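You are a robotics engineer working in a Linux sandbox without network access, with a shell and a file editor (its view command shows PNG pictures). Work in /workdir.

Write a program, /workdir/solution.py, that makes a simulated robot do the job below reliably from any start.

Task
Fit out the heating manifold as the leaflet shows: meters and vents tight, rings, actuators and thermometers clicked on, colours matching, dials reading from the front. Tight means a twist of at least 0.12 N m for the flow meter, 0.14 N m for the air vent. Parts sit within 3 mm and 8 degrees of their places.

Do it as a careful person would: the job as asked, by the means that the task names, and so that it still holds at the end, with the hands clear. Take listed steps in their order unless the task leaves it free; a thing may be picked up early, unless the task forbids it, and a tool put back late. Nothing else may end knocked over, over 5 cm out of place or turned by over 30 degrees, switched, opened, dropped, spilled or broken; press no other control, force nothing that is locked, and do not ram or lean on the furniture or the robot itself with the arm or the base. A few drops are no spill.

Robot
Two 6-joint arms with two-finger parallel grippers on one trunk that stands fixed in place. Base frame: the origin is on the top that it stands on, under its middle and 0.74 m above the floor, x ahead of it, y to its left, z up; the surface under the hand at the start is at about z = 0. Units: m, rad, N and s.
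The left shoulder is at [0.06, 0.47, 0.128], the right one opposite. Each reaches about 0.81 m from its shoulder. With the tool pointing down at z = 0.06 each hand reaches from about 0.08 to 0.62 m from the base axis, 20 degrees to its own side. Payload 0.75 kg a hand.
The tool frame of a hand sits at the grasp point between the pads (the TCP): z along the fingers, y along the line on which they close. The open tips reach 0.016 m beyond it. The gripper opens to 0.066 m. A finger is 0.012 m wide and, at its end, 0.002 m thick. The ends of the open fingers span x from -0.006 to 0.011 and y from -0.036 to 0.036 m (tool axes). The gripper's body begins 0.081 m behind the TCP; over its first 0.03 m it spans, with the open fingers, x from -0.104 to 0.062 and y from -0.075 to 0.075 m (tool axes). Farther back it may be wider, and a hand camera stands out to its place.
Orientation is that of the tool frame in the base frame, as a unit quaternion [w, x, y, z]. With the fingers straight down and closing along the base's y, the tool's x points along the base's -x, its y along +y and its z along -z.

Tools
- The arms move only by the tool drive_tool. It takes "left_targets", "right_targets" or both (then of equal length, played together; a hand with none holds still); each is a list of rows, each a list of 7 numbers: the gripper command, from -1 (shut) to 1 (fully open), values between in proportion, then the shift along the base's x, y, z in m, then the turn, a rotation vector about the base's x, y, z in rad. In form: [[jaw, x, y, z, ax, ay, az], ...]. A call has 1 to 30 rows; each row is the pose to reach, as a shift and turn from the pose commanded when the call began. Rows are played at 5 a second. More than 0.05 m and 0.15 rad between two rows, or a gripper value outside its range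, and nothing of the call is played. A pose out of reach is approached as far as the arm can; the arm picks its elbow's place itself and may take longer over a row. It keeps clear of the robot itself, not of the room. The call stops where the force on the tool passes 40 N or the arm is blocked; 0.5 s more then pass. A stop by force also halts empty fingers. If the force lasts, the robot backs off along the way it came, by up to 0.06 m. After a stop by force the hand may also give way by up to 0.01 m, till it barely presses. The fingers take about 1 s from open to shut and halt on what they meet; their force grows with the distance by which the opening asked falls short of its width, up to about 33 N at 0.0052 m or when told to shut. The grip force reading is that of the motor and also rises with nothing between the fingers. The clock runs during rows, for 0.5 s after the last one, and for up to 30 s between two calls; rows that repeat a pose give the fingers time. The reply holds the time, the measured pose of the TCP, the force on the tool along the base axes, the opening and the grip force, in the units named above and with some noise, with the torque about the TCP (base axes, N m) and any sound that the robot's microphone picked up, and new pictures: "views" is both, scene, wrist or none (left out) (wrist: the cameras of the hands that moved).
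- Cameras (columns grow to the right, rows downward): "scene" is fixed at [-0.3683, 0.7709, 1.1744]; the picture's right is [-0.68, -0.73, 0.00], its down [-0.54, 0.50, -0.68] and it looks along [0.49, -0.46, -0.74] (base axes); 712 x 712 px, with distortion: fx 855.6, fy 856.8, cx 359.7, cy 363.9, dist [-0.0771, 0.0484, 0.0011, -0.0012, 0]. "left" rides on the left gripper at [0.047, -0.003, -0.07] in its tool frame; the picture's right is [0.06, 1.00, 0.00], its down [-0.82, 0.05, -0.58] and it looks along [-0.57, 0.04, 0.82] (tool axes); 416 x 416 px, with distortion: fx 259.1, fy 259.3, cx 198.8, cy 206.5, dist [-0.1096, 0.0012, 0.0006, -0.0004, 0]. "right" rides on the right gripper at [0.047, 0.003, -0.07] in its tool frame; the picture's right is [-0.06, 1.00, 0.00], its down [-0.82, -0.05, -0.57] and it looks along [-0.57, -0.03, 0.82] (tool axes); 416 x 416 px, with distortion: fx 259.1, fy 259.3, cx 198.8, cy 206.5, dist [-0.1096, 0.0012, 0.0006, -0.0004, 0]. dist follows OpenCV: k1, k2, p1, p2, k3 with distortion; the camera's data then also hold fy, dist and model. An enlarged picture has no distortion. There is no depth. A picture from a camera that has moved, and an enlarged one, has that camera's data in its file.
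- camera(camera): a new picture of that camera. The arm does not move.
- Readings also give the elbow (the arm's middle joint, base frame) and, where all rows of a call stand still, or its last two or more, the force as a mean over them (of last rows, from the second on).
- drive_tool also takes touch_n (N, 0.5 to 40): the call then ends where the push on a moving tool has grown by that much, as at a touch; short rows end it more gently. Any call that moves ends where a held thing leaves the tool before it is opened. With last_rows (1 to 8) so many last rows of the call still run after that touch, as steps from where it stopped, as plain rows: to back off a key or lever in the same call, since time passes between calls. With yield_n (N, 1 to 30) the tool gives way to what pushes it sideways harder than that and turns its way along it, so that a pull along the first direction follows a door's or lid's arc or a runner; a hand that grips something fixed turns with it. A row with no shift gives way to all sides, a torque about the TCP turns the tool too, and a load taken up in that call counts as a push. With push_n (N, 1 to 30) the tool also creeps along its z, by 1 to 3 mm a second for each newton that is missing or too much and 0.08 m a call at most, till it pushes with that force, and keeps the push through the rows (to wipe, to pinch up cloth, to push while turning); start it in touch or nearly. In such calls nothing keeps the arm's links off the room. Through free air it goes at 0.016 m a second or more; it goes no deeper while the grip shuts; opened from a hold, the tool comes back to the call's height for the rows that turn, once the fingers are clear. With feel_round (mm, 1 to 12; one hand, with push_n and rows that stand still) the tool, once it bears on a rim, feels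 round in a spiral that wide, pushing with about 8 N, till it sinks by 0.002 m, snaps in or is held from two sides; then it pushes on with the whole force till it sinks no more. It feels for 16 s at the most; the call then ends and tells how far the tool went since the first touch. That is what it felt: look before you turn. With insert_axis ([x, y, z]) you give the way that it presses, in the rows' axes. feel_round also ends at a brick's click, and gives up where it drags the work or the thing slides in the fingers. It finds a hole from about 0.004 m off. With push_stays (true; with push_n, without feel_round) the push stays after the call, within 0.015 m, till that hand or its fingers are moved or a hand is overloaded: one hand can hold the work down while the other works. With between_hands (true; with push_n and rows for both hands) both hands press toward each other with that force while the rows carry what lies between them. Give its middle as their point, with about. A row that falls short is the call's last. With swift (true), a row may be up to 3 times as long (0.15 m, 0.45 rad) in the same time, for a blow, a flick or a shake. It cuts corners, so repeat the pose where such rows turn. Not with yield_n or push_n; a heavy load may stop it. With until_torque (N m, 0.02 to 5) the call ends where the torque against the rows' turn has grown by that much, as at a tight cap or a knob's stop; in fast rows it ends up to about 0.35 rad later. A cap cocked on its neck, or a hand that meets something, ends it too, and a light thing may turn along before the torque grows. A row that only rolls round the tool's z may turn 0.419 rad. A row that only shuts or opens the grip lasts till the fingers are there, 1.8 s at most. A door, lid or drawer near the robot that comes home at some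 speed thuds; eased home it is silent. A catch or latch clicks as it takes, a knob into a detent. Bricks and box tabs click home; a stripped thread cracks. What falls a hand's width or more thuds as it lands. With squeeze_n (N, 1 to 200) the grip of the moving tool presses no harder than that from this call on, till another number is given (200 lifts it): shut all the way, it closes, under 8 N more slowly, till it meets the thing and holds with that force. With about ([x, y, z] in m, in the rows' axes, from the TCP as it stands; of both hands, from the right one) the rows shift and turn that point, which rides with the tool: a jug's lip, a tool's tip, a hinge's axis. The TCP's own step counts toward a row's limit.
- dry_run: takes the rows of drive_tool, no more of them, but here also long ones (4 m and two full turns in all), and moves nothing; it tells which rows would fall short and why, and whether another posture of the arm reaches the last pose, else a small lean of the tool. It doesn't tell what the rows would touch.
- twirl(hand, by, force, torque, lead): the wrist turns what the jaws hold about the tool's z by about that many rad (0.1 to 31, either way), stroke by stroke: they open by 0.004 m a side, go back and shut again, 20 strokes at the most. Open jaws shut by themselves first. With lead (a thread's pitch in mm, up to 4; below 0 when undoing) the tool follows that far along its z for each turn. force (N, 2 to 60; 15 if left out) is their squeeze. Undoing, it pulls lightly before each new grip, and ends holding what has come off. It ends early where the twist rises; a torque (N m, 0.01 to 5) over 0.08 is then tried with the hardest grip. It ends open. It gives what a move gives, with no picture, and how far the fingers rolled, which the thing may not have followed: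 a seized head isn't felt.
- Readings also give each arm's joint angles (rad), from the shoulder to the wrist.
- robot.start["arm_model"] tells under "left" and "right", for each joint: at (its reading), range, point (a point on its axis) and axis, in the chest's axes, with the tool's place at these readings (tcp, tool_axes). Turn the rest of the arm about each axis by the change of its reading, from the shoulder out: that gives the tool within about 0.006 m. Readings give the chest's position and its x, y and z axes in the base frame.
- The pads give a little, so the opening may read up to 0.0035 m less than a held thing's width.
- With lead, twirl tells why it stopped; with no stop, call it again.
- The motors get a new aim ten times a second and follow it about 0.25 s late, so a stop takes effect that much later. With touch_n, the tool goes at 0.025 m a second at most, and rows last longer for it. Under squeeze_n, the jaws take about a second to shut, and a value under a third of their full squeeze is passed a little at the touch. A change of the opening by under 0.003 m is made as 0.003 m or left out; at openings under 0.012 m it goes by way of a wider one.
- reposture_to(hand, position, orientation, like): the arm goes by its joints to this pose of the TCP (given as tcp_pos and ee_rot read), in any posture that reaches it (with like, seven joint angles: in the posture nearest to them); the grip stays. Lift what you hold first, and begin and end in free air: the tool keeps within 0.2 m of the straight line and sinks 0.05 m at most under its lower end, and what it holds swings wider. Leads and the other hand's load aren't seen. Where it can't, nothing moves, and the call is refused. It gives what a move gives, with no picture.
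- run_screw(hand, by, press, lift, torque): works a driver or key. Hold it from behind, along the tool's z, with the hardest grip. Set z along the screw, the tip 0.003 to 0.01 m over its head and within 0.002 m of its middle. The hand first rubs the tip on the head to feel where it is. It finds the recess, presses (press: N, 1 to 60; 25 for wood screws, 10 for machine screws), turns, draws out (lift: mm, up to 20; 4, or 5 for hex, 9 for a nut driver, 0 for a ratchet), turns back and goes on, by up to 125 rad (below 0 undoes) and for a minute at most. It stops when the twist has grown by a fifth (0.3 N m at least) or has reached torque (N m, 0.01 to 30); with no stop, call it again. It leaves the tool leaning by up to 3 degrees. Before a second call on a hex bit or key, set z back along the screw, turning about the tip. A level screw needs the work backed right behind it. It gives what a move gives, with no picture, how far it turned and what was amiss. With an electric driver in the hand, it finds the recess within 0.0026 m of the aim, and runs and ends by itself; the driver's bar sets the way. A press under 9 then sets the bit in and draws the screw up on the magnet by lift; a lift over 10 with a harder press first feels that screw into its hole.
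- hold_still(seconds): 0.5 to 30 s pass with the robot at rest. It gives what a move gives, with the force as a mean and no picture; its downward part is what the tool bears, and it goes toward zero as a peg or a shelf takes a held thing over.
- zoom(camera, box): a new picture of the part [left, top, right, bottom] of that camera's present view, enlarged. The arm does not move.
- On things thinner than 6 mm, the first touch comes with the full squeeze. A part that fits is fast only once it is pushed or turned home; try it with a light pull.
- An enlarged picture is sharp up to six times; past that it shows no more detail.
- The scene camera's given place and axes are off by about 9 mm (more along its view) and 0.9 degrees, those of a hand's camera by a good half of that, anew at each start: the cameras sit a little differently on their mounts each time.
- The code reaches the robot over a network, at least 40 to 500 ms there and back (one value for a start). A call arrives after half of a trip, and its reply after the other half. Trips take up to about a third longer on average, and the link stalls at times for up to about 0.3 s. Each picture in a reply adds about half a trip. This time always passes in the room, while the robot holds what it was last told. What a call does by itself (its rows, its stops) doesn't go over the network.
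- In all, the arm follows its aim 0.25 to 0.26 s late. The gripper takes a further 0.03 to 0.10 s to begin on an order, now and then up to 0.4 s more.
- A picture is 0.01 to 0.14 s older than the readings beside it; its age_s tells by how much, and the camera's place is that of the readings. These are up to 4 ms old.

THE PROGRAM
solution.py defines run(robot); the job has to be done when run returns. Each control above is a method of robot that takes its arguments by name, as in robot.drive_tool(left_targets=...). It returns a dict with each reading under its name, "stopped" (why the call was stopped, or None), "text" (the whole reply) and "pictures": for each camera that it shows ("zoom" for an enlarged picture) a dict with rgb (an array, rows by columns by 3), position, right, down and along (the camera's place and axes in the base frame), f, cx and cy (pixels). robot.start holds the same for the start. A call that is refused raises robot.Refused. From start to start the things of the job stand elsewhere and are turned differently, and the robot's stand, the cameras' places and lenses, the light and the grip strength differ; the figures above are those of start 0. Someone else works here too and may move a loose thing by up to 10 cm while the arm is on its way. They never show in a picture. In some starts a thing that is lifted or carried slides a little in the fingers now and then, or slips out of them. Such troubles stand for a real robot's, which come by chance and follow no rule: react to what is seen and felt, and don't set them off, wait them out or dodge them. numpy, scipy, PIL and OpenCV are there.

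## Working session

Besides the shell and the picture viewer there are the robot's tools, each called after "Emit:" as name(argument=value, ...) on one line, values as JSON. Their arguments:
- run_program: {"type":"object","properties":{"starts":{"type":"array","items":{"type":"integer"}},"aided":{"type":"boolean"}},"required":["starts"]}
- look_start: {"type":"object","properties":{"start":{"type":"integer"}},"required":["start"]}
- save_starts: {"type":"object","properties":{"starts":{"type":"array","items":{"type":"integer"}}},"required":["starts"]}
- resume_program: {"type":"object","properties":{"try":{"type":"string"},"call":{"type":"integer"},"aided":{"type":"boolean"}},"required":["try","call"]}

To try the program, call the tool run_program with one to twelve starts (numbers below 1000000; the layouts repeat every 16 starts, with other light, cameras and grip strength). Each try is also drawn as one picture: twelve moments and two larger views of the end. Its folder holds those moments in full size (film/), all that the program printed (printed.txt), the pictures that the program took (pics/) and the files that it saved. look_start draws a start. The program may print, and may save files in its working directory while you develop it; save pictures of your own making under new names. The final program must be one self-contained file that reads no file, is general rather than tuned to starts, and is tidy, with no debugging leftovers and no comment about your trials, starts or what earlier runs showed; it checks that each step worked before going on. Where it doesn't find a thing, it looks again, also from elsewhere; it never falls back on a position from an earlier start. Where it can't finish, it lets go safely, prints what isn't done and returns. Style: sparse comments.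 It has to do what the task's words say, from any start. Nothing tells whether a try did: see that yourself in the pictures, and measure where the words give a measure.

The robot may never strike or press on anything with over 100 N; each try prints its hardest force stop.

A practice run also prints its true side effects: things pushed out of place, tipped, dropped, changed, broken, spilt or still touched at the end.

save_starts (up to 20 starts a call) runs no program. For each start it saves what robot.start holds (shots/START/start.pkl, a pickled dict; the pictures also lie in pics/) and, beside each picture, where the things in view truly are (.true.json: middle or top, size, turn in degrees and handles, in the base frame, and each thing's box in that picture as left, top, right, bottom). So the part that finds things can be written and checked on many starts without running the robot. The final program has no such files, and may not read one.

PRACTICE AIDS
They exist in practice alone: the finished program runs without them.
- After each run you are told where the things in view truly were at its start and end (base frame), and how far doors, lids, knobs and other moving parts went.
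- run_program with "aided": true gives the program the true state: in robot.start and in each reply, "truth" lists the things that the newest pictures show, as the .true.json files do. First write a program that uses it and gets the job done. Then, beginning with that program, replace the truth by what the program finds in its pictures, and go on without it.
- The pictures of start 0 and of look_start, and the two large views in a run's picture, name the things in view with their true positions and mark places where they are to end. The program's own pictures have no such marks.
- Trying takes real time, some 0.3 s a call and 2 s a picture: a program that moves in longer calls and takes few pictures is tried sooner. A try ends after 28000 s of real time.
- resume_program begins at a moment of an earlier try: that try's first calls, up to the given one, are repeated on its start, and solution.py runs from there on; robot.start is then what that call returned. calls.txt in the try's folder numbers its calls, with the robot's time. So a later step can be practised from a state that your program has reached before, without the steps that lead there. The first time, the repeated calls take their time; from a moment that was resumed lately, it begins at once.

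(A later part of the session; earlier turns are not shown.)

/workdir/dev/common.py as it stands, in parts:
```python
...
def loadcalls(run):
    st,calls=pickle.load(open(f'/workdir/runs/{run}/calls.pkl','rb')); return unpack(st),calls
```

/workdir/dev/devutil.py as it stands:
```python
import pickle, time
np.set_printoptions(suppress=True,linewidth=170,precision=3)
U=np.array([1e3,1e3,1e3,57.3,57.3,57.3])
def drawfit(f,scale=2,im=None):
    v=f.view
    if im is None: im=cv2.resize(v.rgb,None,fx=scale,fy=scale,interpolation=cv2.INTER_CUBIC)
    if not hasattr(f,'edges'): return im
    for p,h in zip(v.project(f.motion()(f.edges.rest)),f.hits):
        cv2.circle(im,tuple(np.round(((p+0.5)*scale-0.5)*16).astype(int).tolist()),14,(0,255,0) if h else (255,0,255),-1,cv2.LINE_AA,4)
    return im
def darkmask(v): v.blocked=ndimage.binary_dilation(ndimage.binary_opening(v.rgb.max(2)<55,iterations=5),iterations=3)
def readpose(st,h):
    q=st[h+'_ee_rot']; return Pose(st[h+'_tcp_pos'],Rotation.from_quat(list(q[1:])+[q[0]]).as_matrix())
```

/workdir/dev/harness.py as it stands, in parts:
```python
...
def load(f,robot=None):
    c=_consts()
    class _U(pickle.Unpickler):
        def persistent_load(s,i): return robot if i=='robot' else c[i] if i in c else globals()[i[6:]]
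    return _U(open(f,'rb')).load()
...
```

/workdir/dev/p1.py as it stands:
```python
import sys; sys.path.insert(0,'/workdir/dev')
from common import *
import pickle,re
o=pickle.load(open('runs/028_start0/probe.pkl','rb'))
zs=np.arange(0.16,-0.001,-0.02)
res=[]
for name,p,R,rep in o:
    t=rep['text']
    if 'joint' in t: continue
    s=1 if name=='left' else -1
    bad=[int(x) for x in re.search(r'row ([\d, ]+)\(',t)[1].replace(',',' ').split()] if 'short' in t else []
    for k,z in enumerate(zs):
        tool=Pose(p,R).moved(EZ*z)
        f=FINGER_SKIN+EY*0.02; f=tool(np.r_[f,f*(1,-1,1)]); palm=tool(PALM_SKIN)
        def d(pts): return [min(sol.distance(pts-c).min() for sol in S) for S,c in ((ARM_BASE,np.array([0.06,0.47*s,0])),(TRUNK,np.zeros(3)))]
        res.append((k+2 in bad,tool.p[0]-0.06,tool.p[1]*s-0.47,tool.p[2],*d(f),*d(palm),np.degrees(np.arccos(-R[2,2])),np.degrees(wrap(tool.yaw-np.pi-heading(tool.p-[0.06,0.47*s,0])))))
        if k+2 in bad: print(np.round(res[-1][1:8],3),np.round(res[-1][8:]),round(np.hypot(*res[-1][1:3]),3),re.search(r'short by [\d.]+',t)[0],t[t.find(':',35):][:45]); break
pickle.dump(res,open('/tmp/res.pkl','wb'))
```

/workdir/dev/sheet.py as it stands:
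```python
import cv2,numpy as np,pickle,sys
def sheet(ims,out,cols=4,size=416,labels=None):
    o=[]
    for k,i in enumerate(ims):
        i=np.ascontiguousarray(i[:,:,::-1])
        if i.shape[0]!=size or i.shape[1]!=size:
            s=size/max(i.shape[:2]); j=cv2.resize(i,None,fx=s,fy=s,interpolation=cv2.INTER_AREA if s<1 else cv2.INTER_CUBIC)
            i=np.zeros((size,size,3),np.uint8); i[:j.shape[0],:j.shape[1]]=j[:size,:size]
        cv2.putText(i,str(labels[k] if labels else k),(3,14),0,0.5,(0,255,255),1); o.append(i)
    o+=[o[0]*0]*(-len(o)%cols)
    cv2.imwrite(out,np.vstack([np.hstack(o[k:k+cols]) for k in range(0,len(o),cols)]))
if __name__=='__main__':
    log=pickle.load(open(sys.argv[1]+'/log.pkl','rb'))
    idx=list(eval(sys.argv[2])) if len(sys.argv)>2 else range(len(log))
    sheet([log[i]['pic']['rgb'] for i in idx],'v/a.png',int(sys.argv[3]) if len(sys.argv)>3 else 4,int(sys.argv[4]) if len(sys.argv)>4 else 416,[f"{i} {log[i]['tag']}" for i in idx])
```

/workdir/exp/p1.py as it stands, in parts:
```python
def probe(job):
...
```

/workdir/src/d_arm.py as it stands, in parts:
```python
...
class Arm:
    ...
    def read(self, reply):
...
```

```bash
cd /workdir; cat src/c_models.py src/b_fit.py
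```

```text
# ---------------------------------------------------------------- the things (sizes in mm)

ROW = 42.5
STATIONS = (82.5, 27.5, -27.5, -82.5)
WELL_Y, VENT_Y = 140, -138
PITCH = 2 * MM
ROOMS = ("yellow", "green", "orange", "purple")


def manifold_solids(rooms=ROOMS):
    """Origin on the table between the bars; x towards the supply bar, y towards the ball valves."""
    solids = [box("plate", -97.5, 77.5, -179.8, 210.2, 0, 4)]
    for y, colour in zip(STATIONS, rooms):
        solids += [
            box(colour, -94.3, -76.6, y - 22.9, y + 22.9, 4, 4.2),
            Lathe("brass", [(12.1, 58), (12.1, 69.3), (11.3, 70.1), (0, 70.1)], (ROW, y)),
            prism("brass", polygon(16.3, 6, (-ROW, y)), 58, 61),
            Lathe("brass", [(12.9, 61), (12.9, 72.3), (11.4, 73.8), (5, 73.8), (5, 78), (1.5, 79),
                            (1.5, 84), (0, 84)], (-ROW, y))]
        solids += [prism("brass", polygon(10.2, 6, (x, y)), 8.5, 25) for x in (-ROW, ROW)]
    for x, colour in ((-ROW, "blue"), (ROW, "red")):
        section = [(x + a * u, 41.5 + b * v) for a in (-1, 1) for b in (-1, 1)
                   for u, v in ((17.5, 14.5), (15.5, 16.5))]
        solids += [
            prism("steel", section, -159, 164, False, (0, 2, 1)),
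            Lathe("brass", [(11.4, 58), (11.4, 69.2), (10.6, 70), (0, 70)], (x, VENT_Y)),
            Lathe("brass", [(8.6, 58), (8.6, 81.8), (8, 82.4), (0, 82.4)], (x, WELL_Y)),
            box(colour, x - 19.3, x + 19.3, 181.6, 192.9, 65.5, 70.9),
            prism("brass", polygon(14.2, 6, (x, 42.3)), -167.7, -159, order=(0, 2, 1)),
            prism("brass", polygon(14.6, 8, (x, 42.3)), 164, 204.8, order=(0, 2, 1))]
        solids += [box("black", x - 19.3, x + 19.3, y - 7, y + 7, 4, 25) for y in (-111.2, 113)]
    return solids


TRAY = [box("tray", -55, 55, -105, 105, 0, 28)]
TRAY_TOP = 28 * MM
SLOTS = [np.array([x, 53 * (k - 1.5), 0]) * MM for x in (-30, 30) for k in range(4)]
EASEL = [prism("plate", [(0, 2), (3, 1), (151, 257), (148, 258)], -213, 213, order=(0, 2, 1)),
         box("plate", 0, 192, -213, 213, 0, 2)]
EASEL_BULK = [prism("black", [(-3, 0), (148, 260), (195, 0)], -215, 215, False, (0, 2, 1))]
TRUNK = [prism("black", polygon(56, 12), 0, 90, False), prism("black", polygon(30, 8), 90, 900, False)]
ARM_BASE = [prism("black", polygon(108, 8, phase=np.pi / 8), 0, 14, False),
            prism("black", polygon(68, 12), 14, 175, False)]


class Kind:
    """A sort of part, upright on its origin.

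    grip is the height of the fingertips and width their distance. Its mark is the stuff by which it is
    spotted and that stuff's height. stem is how deep it stands in the tray, and tilts are the ways in which
    it can rest on the table. rim, entered and seat are the heights of its origin on the manifold where it
    meets its place, where it stops sliding in, and where it ends. A push fit is pressed with the fingers
    at the distance press.
    """

    def __init__(self, name, solids, count, mark, tilts, height, grip, width, rim, entered, seat, stem=0, press=0):
        self.name, self.solids, self.count, self.tilts = name, solids, count, np.radians(tilts)
        self.stuff, self.mark = STUFF.index(mark[0]), mark[1] * MM
        self.height, self.grip, self.width = height * MM, grip * MM, width * MM
        self.rim, self.entered, self.seat = rim * MM, entered * MM, seat * MM
        self.stem, self.press = stem * MM, press * MM
        self.threaded, self.dial = bool(stem and not press), bool(stem and press)
        self.corners = np.concatenate([solid.corners for solid in solids])
        self.radius = np.hypot(self.height, self.width) / 2
        self.side = self.tilts[self.tilts > 0][0]
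        self.top = self.corners[np.hypot(*self.corners[:, :2].T) > self.press / 2, 2].max()

    def resting(self, R, level=0.0):
        """The height of its origin when it rests on a level, turned that way."""
        return level - (self.corners @ R[2]).min()


def hoop(outer, inner, bore, radius, low, high):
    return [Lathe(outer, [(bore, low), (radius, low), (radius, high), (bore, high)]),
            Lathe(inner, [(bore, high), (bore, low)])]


METER = Kind("flow meter", [
    Lathe("bronze", [(0, 0), (7.5, 0), (7.5, 10)]),
    Lathe("black", [(7.5, 10), (12.3, 10), (12.3, 23.8), (7.05, 23.8)]),
    Lathe("glass", [(7.05, 23.8), (7.05, 62), (5, 64), (0, 64)])],
    4, ("black", 19), (0, 94), height=64, grip=14, width=25, rim=70, entered=66, seat=60, stem=10)
VENT = Kind("air vent", [
    Lathe("bronze", [(0, 0), (7, 0), (7, 10), (11.3, 10), (11.3, 15.4), (13.6, 15.9), (13.9, 49.5), (13.3, 50.5),
                     (4.1, 50.5)]),
    Lathe("black", [(4.1, 50.5), (4.1, 58), (0, 58)])],
    2, ("bronze", 36), (0, 90), height=58, grip=30, width=28, rim=70, entered=64, seat=60, stem=10)
COLLAR = Kind("lock collar", hoop("red", "wine", 7.8, 12.2, 0.7, 11.5),
              4, ("red", 8), (0, 90), height=12, grip=3, width=25, rim=124, entered=84, seat=84)
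RING = Kind("adapter ring", hoop("grey", "black", 13.7, 17.6, 0.7, 11),
            4, ("grey", 9), (0, 90), height=12, grip=3, width=35, rim=74, entered=64, seat=62, press=29)
ACTUATORS = {colour: Kind(colour + " actuator", [
    Lathe("white", [(18.5, 0), (21, 0), (21, 42)]), Lathe("grey", [(18.5, 0), (18.5, 8), (0, 8)]),
    Lathe(colour, [(21, 42), (21, 46.6), (17.5, 50), (8, 50)]), Lathe("white", [(8, 50), (8, 51.6), (0, 51.6)])],
    1, (colour, 47), (0, 90, 180), height=52, grip=28, width=42, rim=74, entered=68, seat=66, press=24)
    for colour in ROOMS}
THERMOMETERS = {colour: Kind(colour + " thermometer", [
    Lathe("steel", [(0, 0), (3, 0), (3, 21)]), Lathe("dial", [(17.3, 33.8), (0, 33.8)]),
    Lathe(colour, [(3, 21), (19.4, 21), (19.4, 32.8), (18.4, 33.8), (17.3, 33.8)])],
    1, (colour, 28), (52, 90, 180), height=34, grip=24, width=39, rim=82.4, entered=74, seat=61.4, stem=21, press=32)
    for colour in ("red", "blue")}
KINDS = [METER, VENT, COLLAR, RING, *ACTUATORS.values(), *THERMOMETERS.values()]


def dial_print():
    """The print on a dial at ten pixels to the mm, with the top of its scale up."""
    def at(radius, degrees):
        return np.round(180 + 10 * radius * (rot(EZ * np.radians(degrees)) @ -EY)[:2]).astype(int)

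    face, font = np.zeros((360, 360), np.uint8), cv2.FONT_HERSHEY_SIMPLEX
    for degrees in range(-120, 121, 15):
        cv2.line(face, at(14.3 if degrees % 60 else 13.2, degrees), at(16.3, degrees), 255, 4)
    for text, degrees, size in [(str(40 + d // 3), d, 1.4) for d in range(-120, 121, 60)] + [("'C", 180, 2.2)]:
        width, height = cv2.getTextSize(text, font, size, 1)[0]
        cv2.putText(face, text, at(9.5, degrees) + (-width // 2, height // 2), font, size, 255, int(3 * size))
    cv2.line(face, at(0, 0), at(15, -60), 255, 7)
    return cv2.GaussianBlur(face.astype(np.float32), (0, 0), 4)


DIAL_PRINT = dial_print()


def finger_solids(side):
    """One finger in the tool's axes, measured from its tip's inner face."""
    tip = [(8.7, 0, 16.9), (-1.5, 0, 16.8), (-27.4, 7.15, -55), (18.5, 6.4, -36), (18.9, 24.5, -36),
           (-20.6, 24.5, -36)]
    knuckle = [(x, y, z) for y in (5, 34) for x, z in ((19, -35), (27, -42), (31, -54), (31, -75), (-30, -75),
                                                        (-29, -55))]
    return [Hull("black", np.array(tip) * (1, side, 1)), Hull("black", np.array(knuckle) * (1, side, 1), False)]


TIP = 16.5 * MM
FINGERS = {side: finger_solids(side) for side in (-1, 1)}
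FINGER_SKIN = np.concatenate([skin(solid, spacing * MM) for solid, spacing in zip(
    FINGERS[1] + [box("black", -6, 11, 0, 3, 8, 16.5)], (9, 12, 6))])
PALM_SKIN = np.concatenate([skin(box("black", -104, 62, -75, 75, -86, -81), 13 * MM),
                            skin(box("black", -104, 62, -75, 75, -150, -110), 45 * MM),
                            skin(box("black", 30, 62, -20, 20, -81, -62), 14 * MM)])


def hand_skin(opening):
    finger = FINGER_SKIN + EY * opening / 2
    return np.r_[finger, finger * (1, -1, 1), PALM_SKIN]


# ---------------------------------------------------------------- fitting solids to pictures

# Each stuff's colour in shade and in light, and the scatter of its log red/green and green/blue.
COLOURS = {
    "wood": ((66, 42, 26), (150, 112, 84), 0.045, 0.06),
    "tray": ((57, 35, 14), (179, 137, 88), 0.04, 0.07),
    "plate": ((90, 84, 75), (215, 207, 198), 0.035, 0.05),
    "steel": ((75, 65, 54), (205, 199, 194), 0.04, 0.06),
    "brass": ((67, 41, 11), (222, 193, 118), 0.05, 0.14),
    "bronze": ((45, 23, 2), (175, 134, 56), 0.06, 0.17),
    "black": ((8, 5, 2), (54, 48, 41), 0.09, 0.12),
    "grey": ((42, 36, 31), (145, 136, 128), 0.04, 0.05),
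    "white": ((88, 74, 60), (220, 212, 205), 0.04, 0.05),
    "dial": ((167, 157, 149), (245, 236, 234), 0.05, 0.05),
    "glass": ((56, 43, 38), (148, 118, 104), 0.15, 0.07),
    "red": ((62, 8, 4), (190, 65, 57), 0.22, 0.12),
    "wine": ((22, 0, 0), (75, 11, 9), 0.23, 0.06),
    "blue": ((21, 29, 49), (92, 125, 174), 0.17, 0.12),
    "yellow": ((110, 87, 22), (235, 210, 85), 0.05, 0.15),
    "green": ((28, 62, 26), (94, 140, 93), 0.13, 0.08),
    "orange": ((130, 62, 24), (220, 142, 85), 0.08, 0.13),
    "purple": ((58, 35, 72), (134, 100, 156), 0.07, 0.12),
}
STUFF = list(COLOURS)


def features(rgb):
    log = np.log(np.asarray(rgb, np.float32) + 10)
    return np.stack([log.mean(-1), log[..., 0] - log[..., 1], log[..., 1] - log[..., 2]], -1)


SHADE, LIGHT = (features([row[k] for row in COLOURS.values()]) for k in (0, 1))
MEAN, TREND = (LIGHT + SHADE) / 2, (LIGHT - SHADE) / 3
SCATTER = np.array([(0, *row[2:]) for row in COLOURS.values()], np.float32)
SPREAD = np.hypot(TREND, SCATTER)
UNKNOWN = 2.0


def balanced(image):
    """The features of a picture without its colour cast, going by the table's wood."""
    image, wood = cv2.GaussianBlur(image, (0, 0), 0.7), np.array([108, 76, 53], np.float32)
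    some, gain = image[::4, ::4].reshape(-1, 3), 1
    for window in ((1.0, 0.16, 0.22), (0.7, 0.08, 0.12)):
        near = some[np.all(np.abs(features(some * gain) - features(wood)) < window, -1)]
        if len(near) > 200:
            shift = np.median(np.log(wood / near), 0)
            gain = np.exp(shift - 0.4 * shift.mean())
    return features(image * gain)


class Patch:
    """The colours at some pixels, set against what the known bodies would show there."""

    def __init__(self, view, bodies, uv, area=1.0):
        u, v = np.clip(np.round(uv).astype(int), 0, view.size - 1).T
        self.eye, self.rays, self.seen, self.area = view.pose.p, view.rays(uv), view.free(uv, 0), area
        self.depth, self.stuff, self.owner = cast(bodies, self.eye, self.rays)
        off = view.tones[v, u][:, None] - MEAN
        light = off[..., 0] / TREND[:, 0]
        oddness = light ** 2 + sum(((off[..., k] - light * TREND[:, k]) / SCATTER[:, k]) ** 2 for k in (1, 2))
        self.misfit = np.minimum(oddness / 2 + np.log(TREND[:, 0] * SCATTER[:, 1:].prod(1)), UNKNOWN)

    def gain(self, body):
        """How much better a body explains the colours: in all, for each pixel, and the share of it in sight."""
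        depth, stuff, owner = cast([body], self.eye, self.rays)
        shown = np.flatnonzero((owner == 0) & (depth < self.depth) & self.seen)
        total = np.clip(self.misfit[shown, self.stuff[shown]] - self.misfit[shown, stuff[shown]], -3, 3).sum()
        return total * self.area, total / max(len(shown), 1), len(shown) / max(np.sum(owner == 0), 1)


def patch_around(view, bodies, point, radius, steps=40):
    reach = np.linspace(-1, 1, steps) * 1.25 * radius * view.f[0] / max((point - view.pose.p) @ view.pose.axis, 0.03)
    grid = np.stack(np.meshgrid(reach, reach), -1).reshape(-1, 2)
    return Patch(view, bodies, view.project(point) + grid, (reach[1] - reach[0]) ** 2)


class Outline:
    """The points where the chosen bodies show a clean edge between two stuffs."""

    def __init__(self, view, bodies, chosen, step=3.0, gap=2.0, margin=3):
        eye = view.pose.p
        points, tangents, source = [], [], []
        for k in chosen:
            solids, pose = bodies[k]
            local = pose.inv()(eye)
            for solid in solids:
                spacing = step * norm(local - solid.middle) / view.f[0]
                for p, t in solid.curves(local, spacing):
                    points.append(pose(p))
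                    tangents.append(t @ pose.R.T)
                    source.append(np.full(len(p), k))
        points, tangents, source = map(np.concatenate, (points, tangents, source))
        uv = view.project(points)
        along = view.project(points + 1e-5 * tangents) - uv
        length = np.linalg.norm(along, axis=1)
        normal = np.c_[along[:, 1], -along[:, 0]] / np.maximum(length, 1e-12)[:, None]
        ahead = (points - eye) @ view.pose.axis > 0.5 * np.linalg.norm(points - eye, axis=1)
        keep = np.flatnonzero(ahead & (length > 1e-9) & (view.free(uv, margin) if margin > 0
                                                         else view.inside(uv, margin)))

        def both_sides(width):
            probes = np.r_[uv[keep] - width * normal[keep], uv[keep] + width * normal[keep]]
            return [a.reshape(2, -1) for a in cast(bodies, eye, view.rays(probes))]

        depth, stuff, _ = both_sides(0.08)
        miss = np.abs(depth.min(0) - np.linalg.norm(points[keep] - eye, axis=1))
        good = (stuff[0] != stuff[1]) & (miss < 0.002 + 0.01 * depth.min(0))
        keep, stuff = keep[good], stuff[:, good]
        change = MEAN[stuff[1]] - MEAN[stuff[0]]
        weight = change / (SPREAD[stuff[0]] ** 2 + SPREAD[stuff[1]] ** 2)
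        contrast = np.sum(weight * change, 1)
        good = (both_sides(gap)[1] == stuff).all(0) & (contrast > 3)
        keep = keep[good]
        self.points, self.normal, self.source = points[keep], normal[keep], source[keep]
        self.stuff = stuff[:, good]
        self.weight = weight[good] / contrast[good, None]

    def __len__(self):
        return len(self.points)

    def measure(self, view, uv, reach):
        """How far along its normal each edge lies in the picture, and how strong it is (1: as expected)."""
        s = np.arange(-int(2 * reach) - 5, int(2 * reach) + 6) / 2
        rgb = view.sample(uv[:, None] + s[None, :, None] * self.normal[:, None])
        level = ndimage.gaussian_filter1d(np.einsum("nsk,nk->ns", features(rgb), self.weight), 1.0, axis=1)
        rise = level[:, 8:-2] - level[:, 2:-8]
        best = (np.minimum(rise, 0.9) + 0.1 * rise - 0.2 * (s[5:-5] / reach) ** 2).argmax(1)
        row = np.arange(len(best))
        window = rgb[row[:, None], best[:, None] + np.arange(11)]
        before = window[:, :2].mean(1)
        change = window[:, -2:].mean(1) - before
        share = np.einsum("nsk,nk->ns", window - before[:, None], change)
        share = np.clip(share / np.maximum((change ** 2).sum(1), 1)[:, None], 0, 1)
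        return s[best + 5] + (0.5 - share[:, 1:-1].mean(1)) * 4.5, rise[row, best]


class Fit:
    """Moves some bodies together, about a pivot, until their outline lies on the picture's edges.

    freedom has one row (shift, turn) for each way in which they may move, one sigma long.
    """

    def __init__(self, view, bodies, chosen, pivot, freedom, step=3.0):
        self.view, self.bodies, self.chosen, self.step = view, bodies, list(chosen), step
        self.pivot, self.freedom = np.array(pivot, float), np.array(freedom, float)
        self.x = np.zeros(len(self.freedom))
        self.covariance = np.eye(len(self.x))
        self.count, self.share = 0, 0.0

    def motion(self, x=None):
        twist = (self.x if x is None else x) @ self.freedom
        R = rot(twist[3:])
        return Pose(self.pivot + twist[:3] - R @ self.pivot, R)

    def outline(self, step, **options):
        move = self.motion()
        bodies = [(solids, move * pose if k in self.chosen else pose)
                  for k, (solids, pose) in enumerate(self.bodies)]
        edges = Outline(self.view, bodies, self.chosen, step, **options)
        edges.rest = move.inv()(edges.points)
        return edges

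    def flow(self, edges):
        uv = self.view.project(self.motion()(edges.rest))
        return uv, np.stack([(self.view.project(self.motion(self.x + 1e-4 * e)(edges.rest)) - uv) / 1e-4
                             for e in np.eye(len(self.x))], -1)

    def search(self, widths=(7, 4), tries=2500):
        """Random search through the freedom, for a start that is many pixels off."""
        rng = np.random.default_rng(0)
        edges = self.outline(self.step * 1.5, margin=-15)
        if len(edges) < 8:
            return self
        some = rng.permutation(len(edges))[:260]
        uv, flow = (a[some] for a in self.flow(edges))
        normal, weight = edges.normal[some], edges.weight[some].astype(np.float32)
        metric = np.einsum("nik,nil->kl", flow, flow) / len(uv)
        trials = rng.normal(size=(tries, len(self.x))) * 1.3 - self.x
        trials[0] = 0
        size = self.view.size
        for width in widths:
            blurred = features(cv2.GaussianBlur(self.view.image, (0, 0), width / 2.5))
            jitter = np.linalg.cholesky(np.linalg.inv(metric * len(self.x) / width ** 2 + 4 * np.eye(len(self.x))))
            for _ in range(2):
                at = uv + np.einsum("nik,tk->tni", flow, trials)
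                rise, seen = 0, True
                for side in (-1, 1):
                    ij = np.round(at + side * 0.55 * width * normal).astype(np.int32)
                    u, v = np.clip(ij[..., 0], 0, size[0] - 1), np.clip(ij[..., 1], 0, size[1] - 1)
                    seen = seen & (u == ij[..., 0]) & (v == ij[..., 1]) & ~self.view.blocked[v, u]
                    rise = rise + side * np.einsum("tnk,nk->tn", blurred[v, u], weight)
                score = np.where(seen, np.clip(rise, -0.6, 0.6), 0.08).mean(1)
                score -= 0.004 * np.sum((trials + self.x) ** 2, 1)
                top = trials[np.argsort(-score)[:20]]
                children = np.repeat(top, max(tries // 80, 4), 0)
                trials = np.r_[top, children + rng.normal(size=children.shape) @ jitter.T * 0.8]
        self.x = self.x + top[0]
        return self

    def refine(self, reaches=(4, 2.5, 1.5)):
        edges = None
        for reach in reaches:
            if edges is None or drift > 0.7:
                edges, drift = self.outline(self.step), 0.0
            self.count, self.share = 0, 0.0
            if len(edges) < 8:
                return self
            uv, flow = self.flow(edges)
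            offset, strength = edges.measure(self.view, uv, reach)
            slope = np.einsum("nik,ni->nk", flow, edges.normal)
            trust = np.clip((strength - 0.15) / 0.25, 0, 1)
            change = np.zeros(len(self.x))
            for k in range(8):
                scale = max(reach * 0.7 ** k, 0.3 * reach, 0.55)
                weight = trust / (1 + ((offset - slope @ change) / scale) ** 2) ** 2 / 0.8 ** 2
                normal = slope.T @ (slope * weight[:, None]) + np.eye(len(self.x))
                change = np.linalg.solve(normal, slope.T @ (weight * offset) - self.x)
            self.x = self.x + change
            drift += np.abs(slope @ change).mean()
            self.edges, self.covariance = edges, np.linalg.inv(normal)
            self.hits = (strength > 0.22) & (np.abs(offset - slope @ change) < 0.9)
            self.count, self.share = int(self.hits.sum()), float(self.hits.mean())
        return self


def freedom(shift, turn=(0, 0, 0), frame=None):
    """Rows of a Fit's freedom from the sigmas along and about the axes of a frame."""
    frame = np.eye(3) if frame is None else frame
    sigmas = np.r_[np.broadcast_to(shift, 3), np.broadcast_to(turn, 3)]
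    return (np.kron(np.eye(2), frame.T) * sigmas[:, None])[sigmas > 0]
```

```bash
cd /workdir; cat build.py; echo ------; cat dev/common.py; echo ------; cat dev/harness.py; echo ------; cat dev/cases.py; echo ------; cat dev/m1.py; echo -----; cat exp/all.py; echo -----; cat exp/drop.py; echo ----; cat dev/s1.py; cat dev/lg; cat dev/k1.py; ls runs | tr '\n' ' '; df -h /workdir | tail -1
```

```text
#!/usr/bin/env python
"""build.py [exp/foo.py] : dev build;  build.py --final : plain concatenation"""
import sys,glob
src=''.join(open(f).read() for f in sorted(glob.glob('/workdir/src/[a-z]_*.py')))
if '--final' not in sys.argv:
    src+='\n\n'+open('/workdir/dev/sheet.py').read().split("if __name__")[0]+open('/workdir/dev/devutil.py').read()+'\n'+open('/workdir/dev/harness.py').read()
    for f in sys.argv[1:]: src+='\n\n'+open(f).read()
compile(src,'solution.py','exec')
open('/workdir/solution.py','w').write(src); print(len(src.splitlines()),'lines')
------
import sys,pickle,json,glob,time; sys.path.insert(0,'/workdir/dev')
for _f in sorted(glob.glob('/workdir/src/[a-y]_*.py')): exec(compile(open(_f).read(),_f,'exec'))
from sheet import sheet
exec(open('/workdir/dev/devutil.py').read())
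def loadpic(base):
    p=json.load(open(base+'.json')); p['rgb']=cv2.imread(base+'.png')[:,:,::-1].copy(); return p
exec(open('/workdir/dev/harness.py').read())
def loadcalls(run):
    st,calls=pickle.load(open(f'/workdir/runs/{run}/calls.pkl','rb')); return unpack(st),calls
------
import os, sys, io, traceback, functools
class Rec:
    """Records every call; keeps pictures as png."""
    def __init__(s,robot,n0=0):
        s._r=robot; s.start=robot.start; s.Refused=robot.Refused; s.n=n0; s.calls=[]; s.t=robot.start.get('t',0); s.truth=robot.start.get('truth'); s.npic=0
    def __getattr__(s,name):
        if name.startswith('_'): raise AttributeError(name)
        def call(**kw):
            s.n+=1
            try: r=getattr(s._r,name)(**kw)
            except s.Refused as e:
                s.calls.append((s.n,name,kw,('refused',str(e)))); log('REFUSED',name,e); raise
            s.t=r.get('t',s.t)
            if r.get('truth'): s.truth=r['truth']
            s.calls.append((s.n,name,kw,{k:v for k,v in r.items() if k not in('pictures','arm_model')})); s.last=r
            for p in (r.get('pictures') or {}).values(): p['call']=s.n; s.npic+=1
            if r.get('stopped'): log('STOPPED:',r['stopped'])
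            if r.get('heard'): log('HEARD',r['heard'])
            return r
        return call
REC=None; SUMMARY=[]; T0=time.time(); LOGF=None
def log(*a):
    line=(f'[{REC.n} {REC.t:.0f}s] ' if REC else '')+' '.join(str(x) for x in a)
    if LOGF: LOGF.write(line+'\n'); LOGF.flush()
    else: print(line)
def pack(r):
    r=dict(r)
    if r.get('pictures'):
        r['pictures']={k:{**p,'rgb':cv2.imencode('.png',np.asarray(p['rgb']),[cv2.IMWRITE_PNG_COMPRESSION,1])[1]} for k,p in r['pictures'].items()}
    return r
def unpack(r):
    r=dict(r)
    if r.get('pictures'): r['pictures']={k:{**p,'rgb':cv2.imdecode(p['rgb'],1)} for k,p in r['pictures'].items()}
    return r
def _consts():
    c={'kind:'+k.name:k for k in KINDS}
    c.update({n:globals()[n] for n in ('TRAY','EASEL','TRUNK','ARM_BASE')}); c.update({f'finger{s}':f for s,f in FINGERS.items()}); return c
class _P(pickle.Pickler):
    def __init__(s,h): super().__init__(h); s.ids={id(v):k for k,v in _consts().items()}
    def persistent_id(s,o):
        if isinstance(o,Rec) or type(o).__name__=='Replay': return 'robot'
        if isinstance(o,type) and globals().get(o.__name__) is o: return 'class:'+o.__name__
        return s.ids.get(id(o))
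def dump(o,f):
    with open(f,'wb') as h: _P(h).dump(o)
def load(f,robot=None):
    c=_consts()
    class _U(pickle.Unpickler):
        def persistent_load(s,i): return robot if i=='robot' else c[i] if i in c else globals()[i[6:]]
    return _U(open(f,'rb')).load()
def _vget(s):
    d={k:v for k,v in s.__dict__.items() if k not in('image','tones','rgb','blocked')}
    d['png']=cv2.imencode('.png',s.rgb,[cv2.IMWRITE_PNG_COMPRESSION,3])[1]; return d
def _vset(s,d):
    s.__dict__.update(d)
    if 'png' in d:
        s.rgb=cv2.imdecode(s.__dict__.pop('png'),1); s.image=s.rgb.astype(np.float32); s.blocked=np.zeros(s.rgb.shape[:2],bool)
        s.tones=balanced(s.image)
View.__getstate__=_vget; View.__setstate__=_vset
_vinit=View.__init__
def _v2(s,p): _vinit(s,p); s.call=p.get('call',0)
View.__init__=_v2
def P6(d): return np.round(d*U,1)
def mm(p): return np.round(np.asarray(p)*1000,1)
def wrapm(cls,name,before=None,after=None):
    f=getattr(cls,name) if isinstance(cls,type) else cls[name]
    @functools.wraps(f)
    def g(*a,**k):
        if before: before(*a,**k)
        t=time.process_time(); r=f(*a,**k); CPU[name]=CPU.get(name,0)+time.process_time()-t
        if after: after(r,*a,**k)
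        return r
    setattr(cls,name,g) if isinstance(cls,type) else cls.__setitem__(name,g)
CPU={}
def tdesc(t): return f'{t.kind.name}@{mm(t.pose.p)} tilt {np.degrees(np.arccos(np.clip(t.pose.axis[2],-1,1))):.0f}'
def hdesc(a,p): return f'{a.name[0].upper()} {mm(p.p)} yaw {np.degrees(p.yaw-np.pi)%360:.0f} tilt {np.degrees(np.arccos(np.clip(-p.axis[2],-1,1))):.0f} q {a.joints_for(p)[0].round(2)}'
def tru(thing,arm=None):
    T=REC.truth; T=T.get('things') if isinstance(T,dict) else T
    arm=arm or JOB[0].active
    if not T or arm is None: return ''
    key=thing.kind.name.split()[-1]; c=[(arm.base()(t['centre'])-thing.middle,t) for t in T if key in t['name'] and 'centre' in t]
    if not c: return ''
    d,t=min(c,key=lambda x:norm(x[0]))
    return f"TRUE{mm(d)} tilt {t.get('tilt')} z {t['centre'][2]}" if norm(d)<0.3 else ''
JOB=[None]; COUNT=[]
def instrument():
    os.makedirs('v',exist_ok=True)
    def ck(job,site,*a):
        dump(job,f'ck_{REC.n}.pkl'); log('=====',site.name,f'real {time.time()-T0:.0f}')
    wrapm(Job,'fit',ck,lambda r,job,site: (log('done' if site.done else 'NOT DONE',site.name),site.done or SUMMARY.append('NOT DONE '+site.name)))
    def step(job,f,*a):
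        if f.__name__ in('fetch','deliver','fasten'): dump(job,f'ck_{REC.n}.pkl'); log('--',f.__name__)
    wrapm(Job,'attempt',step)
    wrapm(Job,'recover',lambda job,arm: (log('MISHAP','w',mm(arm.width),hdesc(arm,arm.pose)),COUNT.append(1)))
    LAST=[None]; mi=Mishap.__init__
    def m2(s,*a): mi(s,*a); LAST[0]=a
    Mishap.__init__=m2
    wrapm(Job,'choose',None,lambda r,*a: log('choose',tdesc(r[2]),hdesc(r[0],r[1])))
    wrapm(Job,'search',lambda job,kinds: log('search',[(k.name,job.world.missing(k)) for k in kinds if job.world.missing(k)]),
          lambda r,job,kinds: log('searched, missing',[(k.name,job.world.missing(k)) for k in kinds if job.world.missing(k)]))
    S={}
    def s0(w,view,hand):
        S['t']=list(w.things); dump((w,view,hand),f'v/{view.call}.pkl')
    def s1(r,w,view,hand):
        for t in S['t']:
            if t not in w.things: log('   gone',tdesc(t),'view',view.call)
        for t in w.things:
            if t not in S['t']: log('   found',tdesc(t),'view',view.call,f'range {t.range:.2f}')
    wrapm(World,'lose',lambda w,t: log('   lose',tdesc(t)))
    wrapm(World,'survey',s0,s1); wrapm(World,'guesses'); wrapm(globals(),'route'); wrapm(globals(),'lookout'); wrapm(Arm,'way')
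    wrapm(World,'find_furniture',None,lambda r,w,v,d: (log('furniture',round(w.easel_proof),[(mm(p.p)[:2],round(p.yaw,2)) for _,p in w.furniture()]),dump(v,'v/scene.pkl')))
    wrapm(World,'read_dial',None,lambda r,*a: log('   dial',r if r is None else round(np.degrees(r),1)))
    wrapm(World,'check_site',lambda w,view,site,hand: dump((w,view,hand,w.sites.index(site)),f'v/{view.call}s.pkl'),lambda r,w,v,site,hand: log('   site',r,site.thing and mm(site.thing.pose.p[2]),FITS[-1],tru(site.thing)))
    def sg0(a,view,*x,**k): S['cam']=a.camera_model(view.q)[0]
    def sg1(r,a,view,*x,**k):
        if not r or len(a.sightings)<9 or norm(view.pose.p-S['cam'].p)>0.001: log('   sight',r,FITS[-1],'cam change',P6(view.pose.minus(S['cam'])),'local',mm(a.local))
    wrapm(Arm,'sight',sg0,sg1)
    FITS=[]
    wrapm(Fit,'refine',None,lambda r,f,*a,**k: FITS.append(f'{f.count}/{f.share:.2f}') or FITS.__delitem__(slice(0,-5)))
    def h0(job,a,view): S['hold']=a.hold; dump((job.world,view,a),f'v/{view.call}h.pkl')
    wrapm(Job,'check_hold',h0,lambda r,job,a,view: log('   hold',FITS[-2:],'change',P6(a.hold.minus(S['hold'])),'slant',round(np.degrees(slant(a.hold)),1),'w',mm(a.width),tru(a.held,a)))
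    def st0(a,*x,**k): S['n']=REC.n
    wrapm(Arm,'settle',st0,lambda r,a,goal,tol,*x: log('   settle',mm(r),'of',mm(tol),'in',REC.n-S['n']))
    def b1(r,a,goal,force=0,**k):
        log('   bear',force,'miss',mm(a.pose.p-goal.p),'F',a.force,('origin z %.1f'%((a.pose*a.hold).p[2]*1000)) if a.held else '')
    wrapm(Arm,'bear',None,b1)
    TW=[]
    wrapm(Arm,'roll',None,lambda r,a,by: TW.append(('%d' if by>.2 else '(%d)')%round(r*100)) if by>0 else None)
    def g1(r,a,o):
        if o==0: log('   shut',mm(a.width))
        elif TW: log('   twists',*TW,'z',mm(a.pose.p[2])); TW.clear()
    wrapm(Arm,'grip',None,g1)
    wrapm(Job,'set_down',lambda job,a,goal: log('   set down',mm(goal.p),hdesc(a,goal*a.hold.inv())))
    wrapm(Job,'insert',lambda job,a,site,goal: log('   insert',mm(goal.p),hdesc(a,goal*a.hold.inv())))
def devrun(robot,main,ck=None):
    global REC,LOGF
    REC=Rec(robot,int(ck.split('_')[-1][:-4]) if ck else 0); LOGF=open('log.txt','w'); instrument()
    globals()['print']=lambda *a,**k: log('PRINT',*a) if not k else __import__('builtins').print(*a,**k)
    try:
        JOB[0]=load(ck,REC) if ck else Job(REC); main(JOB[0])
    except Exception: traceback.print_exc(file=sys.stdout); traceback.print_exc(file=LOGF)
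    finally:
        pickle.dump((pack(robot.start),REC.calls),open('calls.pkl','wb'))
        log('cpu',{k:round(v) for k,v in CPU.items()})
        print(f'calls {REC.n} pics {REC.npic} sim {REC.t:.0f}s real {time.time()-T0:.0f}s cpu {time.process_time():.0f}s mishaps {len(COUNT)}',*SUMMARY,file=sys.stdout)
------
exec(open('/workdir/dev/common.py').read())
import os,re
def fixw(w):
    w.__dict__.setdefault('shunned',[]); w.shunned=[]; return w
def cks(r): return sorted(int(f.split('_')[-1][:-4]) for f in glob.glob(f'/workdir/runs/{r}/ck_*.pkl'))
def stuck(pat):
    """(run, call, job, site, thing) for each first 'cannot be taken' of a thing that had been found"""
    for f in sorted(glob.glob(f'/workdir/runs/{pat}*/log.txt')):
        r=f.split('/')[-2]; L=open(f).read().split('\n'); seen=[]
        for i,l in enumerate(L):
            if 'can be taken' not in l or ' lose ' not in L[i-1]: continue
            m=re.search(r'\[(\d+) .*lose (.*?)@\[(.*?)\] tilt (\d+)',L[i-1]); p=np.array(m[3].split(),float)/1000
            if any(norm(p-q)<0.015 for q in seen): continue
            seen.append(p); n=int(m[1])
            job=load(f'/workdir/runs/{r}/ck_{max(c for c in cks(r) if c<=n)}.pkl')
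            w=job.world
            if not any(norm(t.pose.p-p)<0.004 for t in w.things):
                c=max(c for c in (int(os.path.basename(g)[:-4]) for g in glob.glob(f'/workdir/runs/{r}/v/*[0-9].pkl')) if c<=n)
                w,view,hand=load(f'/workdir/runs/{r}/v/{c}.pkl'); w.survey(view,hand); job.world=w
            t=min(w.things,key=lambda t:norm(t.pose.p-p))
            if norm(t.pose.p-p)>0.004: print('??',r,n); continue
            yield r,n,job,next(s for s in fixw(w).sites if s.kind is t.kind and not s.done),t
def topview(job,t,size=330,span=0.36):
    w=job.world; eye=t.middle+EZ*3; g=(np.arange(size)/size-0.5)*span
    pts=np.stack(np.meshgrid(-g,-g,indexing='ij'),-1).reshape(-1,2); d=np.c_[pts,np.full(len(pts),-3.0)]; d/=np.linalg.norm(d,axis=1)[:,None]
    depth,stuff,own=cast(w.bodies()+w.robot,eye,d)
    im=np.array([c[1] for c in COLOURS.values()],np.uint8)[stuff].reshape(size,size,3).copy()
    cv2.circle(im,(size//2,size//2),int(0.045/span*size),(0,255,0),1); return im
------
exec(open('/workdir/dev/cases.py').read())
C=list(stuck('029')); dump([(r,n,job,job.world.sites.index(s),job.world.things.index(t)) for r,n,job,s,t in C],'/tmp/stuck.pkl'); ims=[]
for r,n,job,site,t in C:
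    plan=Plan(job.world,job.arms,t,site); G=list(grasps(t))
    fin=[sum(plan.room.cost(a,g,plan.opening)<np.inf for g in G) for a in job.arms]; reach=[sum(a.reaches(g) for g in G) for a in job.arms]
    print(len(ims),r,n,tdesc(t),'grasps',len(G),'reach',reach,'free',fin)
    im=topview(job,t); cv2.putText(im,f'{len(ims)} {r[9:]} {t.kind.name}',(3,14),0,0.5,(255,255,255)); ims.append(im)
ims+=[ims[0]*0]*(-len(ims)%5)
cv2.imwrite('v/a.png',np.vstack([np.hstack(ims[k:k+5]) for k in range(0,len(ims),5)])[:,:,::-1])
-----
def run(robot): devrun(robot,Job.run)
-----
def drops(job):
    rng=np.random.default_rng(int(job.arms[0].reading.p[0]*1e6)); S={'due':False}
    fit,travel,play=Job.fit,Job.travel,Arm.play
    def fit2(self,site): S['due']=not site.mishaps and rng.random()<0.5; return fit(self,site)
    def travel2(self,arm,goal,opening=None):
        S['cut']=bool(arm.held and S['due'])
        try: return travel(self,arm,goal,opening)
        finally: S['cut']=False
    def play2(self,aims,jaw=None,bearing=False):
        if not (S.get('cut') and self.held): return play(self,aims,jaw,bearing)
        S['cut']=S['due']=False
        k=max(2,int(len(aims)*rng.uniform(0,1)**1.5*0.9)); play(self,aims[:k])
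        log('DROP',tdesc(Thing(self.held.kind,self.pose*self.hold)),k,len(aims))
        self.grip(self.width+0.012); self.grip(0); raise Mishap('test drop')
    Job.fit,Job.travel,Arm.play=fit2,travel2,play2
    job.run()
def run(robot): devrun(robot,drops)
----
"""s1.py run:call[s|h] ... : plain views with believed things drawn before the survey"""
exec(open('/workdir/dev/show.py').read().split("if __name__")[0])
ims=[];names=[]
for spec in sys.argv[2:]:
    run,n=spec.split(':'); d=load(glob.glob(f'/workdir/runs/{run}/v/{n}.pkl')[0]); w,v,hand=d[:3]
    if isinstance(hand,Arm): hand.held.pose=hand.pose*hand.hold; hand=hand.fingers()
    ims.append(overlay(w,v,hand)); names.append(spec[4:])
sheet(ims,'/workdir/v/a.png',int(sys.argv[1]),500,names)
#!/bin/bash
# lg run a b : log lines of calls a..b
awk -v a=$2 -v b=$3 '{n=substr($1,2)+0} n>=a&&n<=b' /workdir/runs/$1/log.txt | grep -v -E "${4:-settle|sight}" | cut -c1-${5:-165}
import sys; sys.path.insert(0,'/workdir/dev')
from common import *
for r,c in (('027_start7',617),('027_start10',544)):
    w,view,hand,i=load(f'runs/{r}/v/{c}s.pkl'); w.shunned=[]
    print(r,c,w.check_site(view,w.sites[i],hand),w.sites[i].name,w.sites[i].thing.pose.p)
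for r,c in (('027_start14',1051),):
    w,view,hand=load(f'runs/{r}/v/{c}.pkl'); t=time.time(); w.survey(view,hand); print([tdesc(x) for x in w.present],time.time()-t)
for r,c in (('027_start9',954),('027_start14',1048)):
    job=load(f'runs/{r}/ck_{c}.pkl'); job.world.shunned=[]
    site=next(s for s in job.world.sites if not s.done); site.mishaps=0
    for k in range(8):
        t=time.time(); a,g,th=job.choose(site); print(tdesc(th),hdesc(a,g),round(Room(job.world,th).cost(a,g,th.kind.width+PLAY),1),round(time.time()-t,1)); job.world.shunned.append(g)
002_start13 003_start13 004_start13 005_start13 005_start15 005_start8 006_start0 007_start0 008_start0 009_start0 010_start0 011_start0 012_start0 013_start0 014_start0 015_start0 016_start0 017_start0 018_start0 019_start0 020_start1 020_start11 020_start14 020_start2 020_start6 020_start9 021_start0 021_start11 022_start0 023_start0 023_start11 024_start0 025_start0 025_start11 025_start3 025_start6 026_start11 027_start0 027_start1 027_start10 027_start12 027_start13 027_start14 027_start2 027_start4 027_start5 027_start7 027_start8 027_start9 028_start0 029_start18 029_start19 029_start20 029_start21 029_start22 029_start23 029_start25 029_start26 029_start27 029_start28 029_start30 029_start31 /dev/vda        252G   12G   70G  14% /
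```

```bash
cd /workdir; cat exp/p1.py; export OMP_NUM_THREADS=1 OPENBLAS_NUM_THREADS=1; python - <<'E'
exec(open('/workdir/dev/common.py').read())
d=pickle.load(open('runs/028_start0/probe.pkl','rb'))
print(type(d),len(d)); 
import collections
for x in d[:3]: print(x)
st,calls=loadcalls('028_start0')
c=[x for x in calls if x[1]=='dry_run']
print(len(c)); 
seen=set()
for x in c:
    k=re.sub(r'[-\d.]+','#',str(x[3].get('text')))[:200]
    if k not in seen and len(seen)<6: seen.add(k); print({a:str(b)[:600] for a,b in x[3].items()})
print(st['arm_model']['right']['range'])
E
```

```text
def probe(job):
    out=[]; rng=np.random.default_rng(int(job.arms[0].reading.p[0]*1e5))
    for arm in job.arms:
        arm.anchor()
        azimuth = heading(arm.pose.p - arm.shoulder) * np.sign(arm.shoulder[1])
        arm.follow([job.rest_pose(arm, azimuth), job.rest_pose(arm)], jaw=0.04)
    for arm in job.arms:
        n=0
        while n<220:
            if n<160:
                r,az=rng.uniform(0.11,0.25),rng.uniform(-1.7,1.7)
                p=arm.shoulder*(1,1,0)+rot(EZ*az)@(r,0,0.02)
            else:
                r,a=rng.uniform(0.07,0.2),rng.uniform(-0.2,1.7)*np.sign(arm.shoulder[1])
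                p=rot(EZ*a)@(r,0,0.02); az=heading(p-arm.shoulder)
            tool=hand_pose(p,az+rng.uniform(-2.7,2.7),rng.choice([0,0,0,0.2,-0.2,0.45,-0.45,0.7,-0.7]))
            if not arm.reaches(tool): continue
            n+=1
            zs=np.arange(0.16,-0.001,-0.02)
            mid=hand_pose(arm.shoulder*(1,1,0)+rot(EZ*az)@(0.3,0,0.2),az)
            rows=[[arm.jaw]+floats(Pose(t.p,t.R).minus(Pose(arm.reading.p,arm.aim))) for t in [mid]+[tool.moved(EZ*z) for z in zs]]
            try: rep=job.robot.dry_run(**{arm.name+'_targets':rows})
            except job.robot.Refused as e: rep={'text':'REFUSED '+str(e)}
            out.append((arm.name,tool.p,tool.R,{k:v for k,v in rep.items() if k!='pictures'}))
    pickle.dump(out,open('probe.pkl','wb'))
def run(robot): devrun(robot,probe)
<class 'list'> 440
('left', array([0.246, 0.587, 0.02 ]), array([[-0.821, -0.41 , -0.397],
       [-0.369,  0.912, -0.178],
       [ 0.435,  0.   , -0.9  ]]), {'stopped': None, 'text': 'every row is in reach', 'every row is in reach': ''})
('left', array([0.159, 0.305, 0.02 ]), array([[ 0.893,  0.125,  0.432],
       [ 0.112, -0.992,  0.054],
       [ 0.435,  0.   , -0.9  ]]), {'stopped': None, 'text': 'left hand would fall short: row 2, 3, 4, 5, 6, 7, 8, 9, 10 (row 2: joint 6 at its end (1 is at the shoulder); short by 0.037 m and 1.431 rad; no clear posture reaches the last pose from here; it does with the tool turned by [0.227, 0.035, 0.122] rad about the base axes)', 'left hand would fall short': 'row 2, 3, 4, 5, 6, 7, 8, 9, 10 (row 2: joint 6 at its end (1 is at the shoulder); short by 0.037 m and 1.431 rad; no clear posture reaches the last pose from here; it does with the tool turned by [0.227, 0.035, 0.122] rad about the base axes)'})
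('left', array([0.152, 0.409, 0.02 ]), array([[-0.345,  0.924,  0.167],
       [ 0.832,  0.383, -0.402],
       [-0.435,  0.   , -0.9  ]]), {'stopped': None, 'text': "left hand would fall short: row 6, 7, 8, 9, 10 (row 6: the arm would meet the robot's body; short by 0.019 m and 0.0 rad; no clear posture reaches the last pose from here)", 'left hand would fall short': "row 6, 7, 8, 9, 10 (row 6: the arm would meet the robot's body; short by 0.019 m and 0.0 rad; no clear posture reaches the last pose from here)"})
440
{'stopped': 'None', 'text': 'every row is in reach', 'every row is in reach': ''}
{'stopped': 'None', 'text': 'left hand would fall short: row 2, 3, 4, 5, 6, 7, 8, 9, 10 (row 2: joint 6 at its end (1 is at the shoulder); short by 0.037 m and 1.431 rad; no clear posture reaches the last pose from here; it does with the tool turned by [0.227, 0.035, 0.122] rad about the base axes)', 'left hand would fall short': 'row 2, 3, 4, 5, 6, 7, 8, 9, 10 (row 2: joint 6 at its end (1 is at the shoulder); short by 0.037 m and 1.431 rad; no clear posture reaches the last pose from here; it does with the tool turned by [0.227, 0.035, 0.122] rad about the base axes)'}
{'stopped': 'None', 'text': "left hand would fall short: row 6, 7, 8, 9, 10 (row 6: the arm would meet the robot's body; short by 0.019 m and 0.0 rad; no clear posture reaches the last pose from here)", 'left hand would fall short': "row 6, 7, 8, 9, 10 (row 6: the arm would meet the robot's body; short by 0.019 m and 0.0 rad; no clear posture reaches the last pose from here)"}
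{'stopped': 'None', 'text': 'left hand would fall short: row 2, 3, 4, 5, 6, 7, 8, 9, 10 (row 2: joint 6 at its end (1 is at the shoulder); short by 0.025 m and 0.75 rad; another posture of the arm reaches the last pose)', 'left hand would fall short': 'row 2, 3, 4, 5, 6, 7, 8, 9, 10 (row 2: joint 6 at its end (1 is at the shoulder); short by 0.025 m and 0.75 rad; another posture of the arm reaches the last pose)'}
{'stopped': 'None', 'text': "left hand would fall short: row 7, 8, 9, 10 (row 7: the arm would meet the robot's body; short by 0.016 m and 0.0 rad; no clear posture reaches the last pose from here)", 'left hand would fall short': "row 7, 8, 9, 10 (row 7: the arm would meet the robot's body; short by 0.016 m and 0.0 rad; no clear posture reaches the last pose from here)"}
{'stopped': 'None', 'text': 'left hand would fall short: row 2, 3, 4, 5, 6, 7, 8, 9, 10 (row 2: joint 6 at its end (1 is at the shoulder); short by 0.039 m and 0.803 rad; no clear posture reaches the last pose from here)', 'left hand would fall short': 'row 2, 3, 4, 5, 6, 7, 8, 9, 10 (row 2: joint 6 at its end (1 is at the shoulder); short by 0.039 m and 0.803 rad; no clear posture reaches the last pose from here)'}
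[[-3.05433, 3.05433], [-1.81514, 1.22173], [0.0, 0.0], [0.03491, 3.10669], [-3.05433, 3.05433], [-1.8326, 2.19911], [-3.05433, 3.05433]]
```

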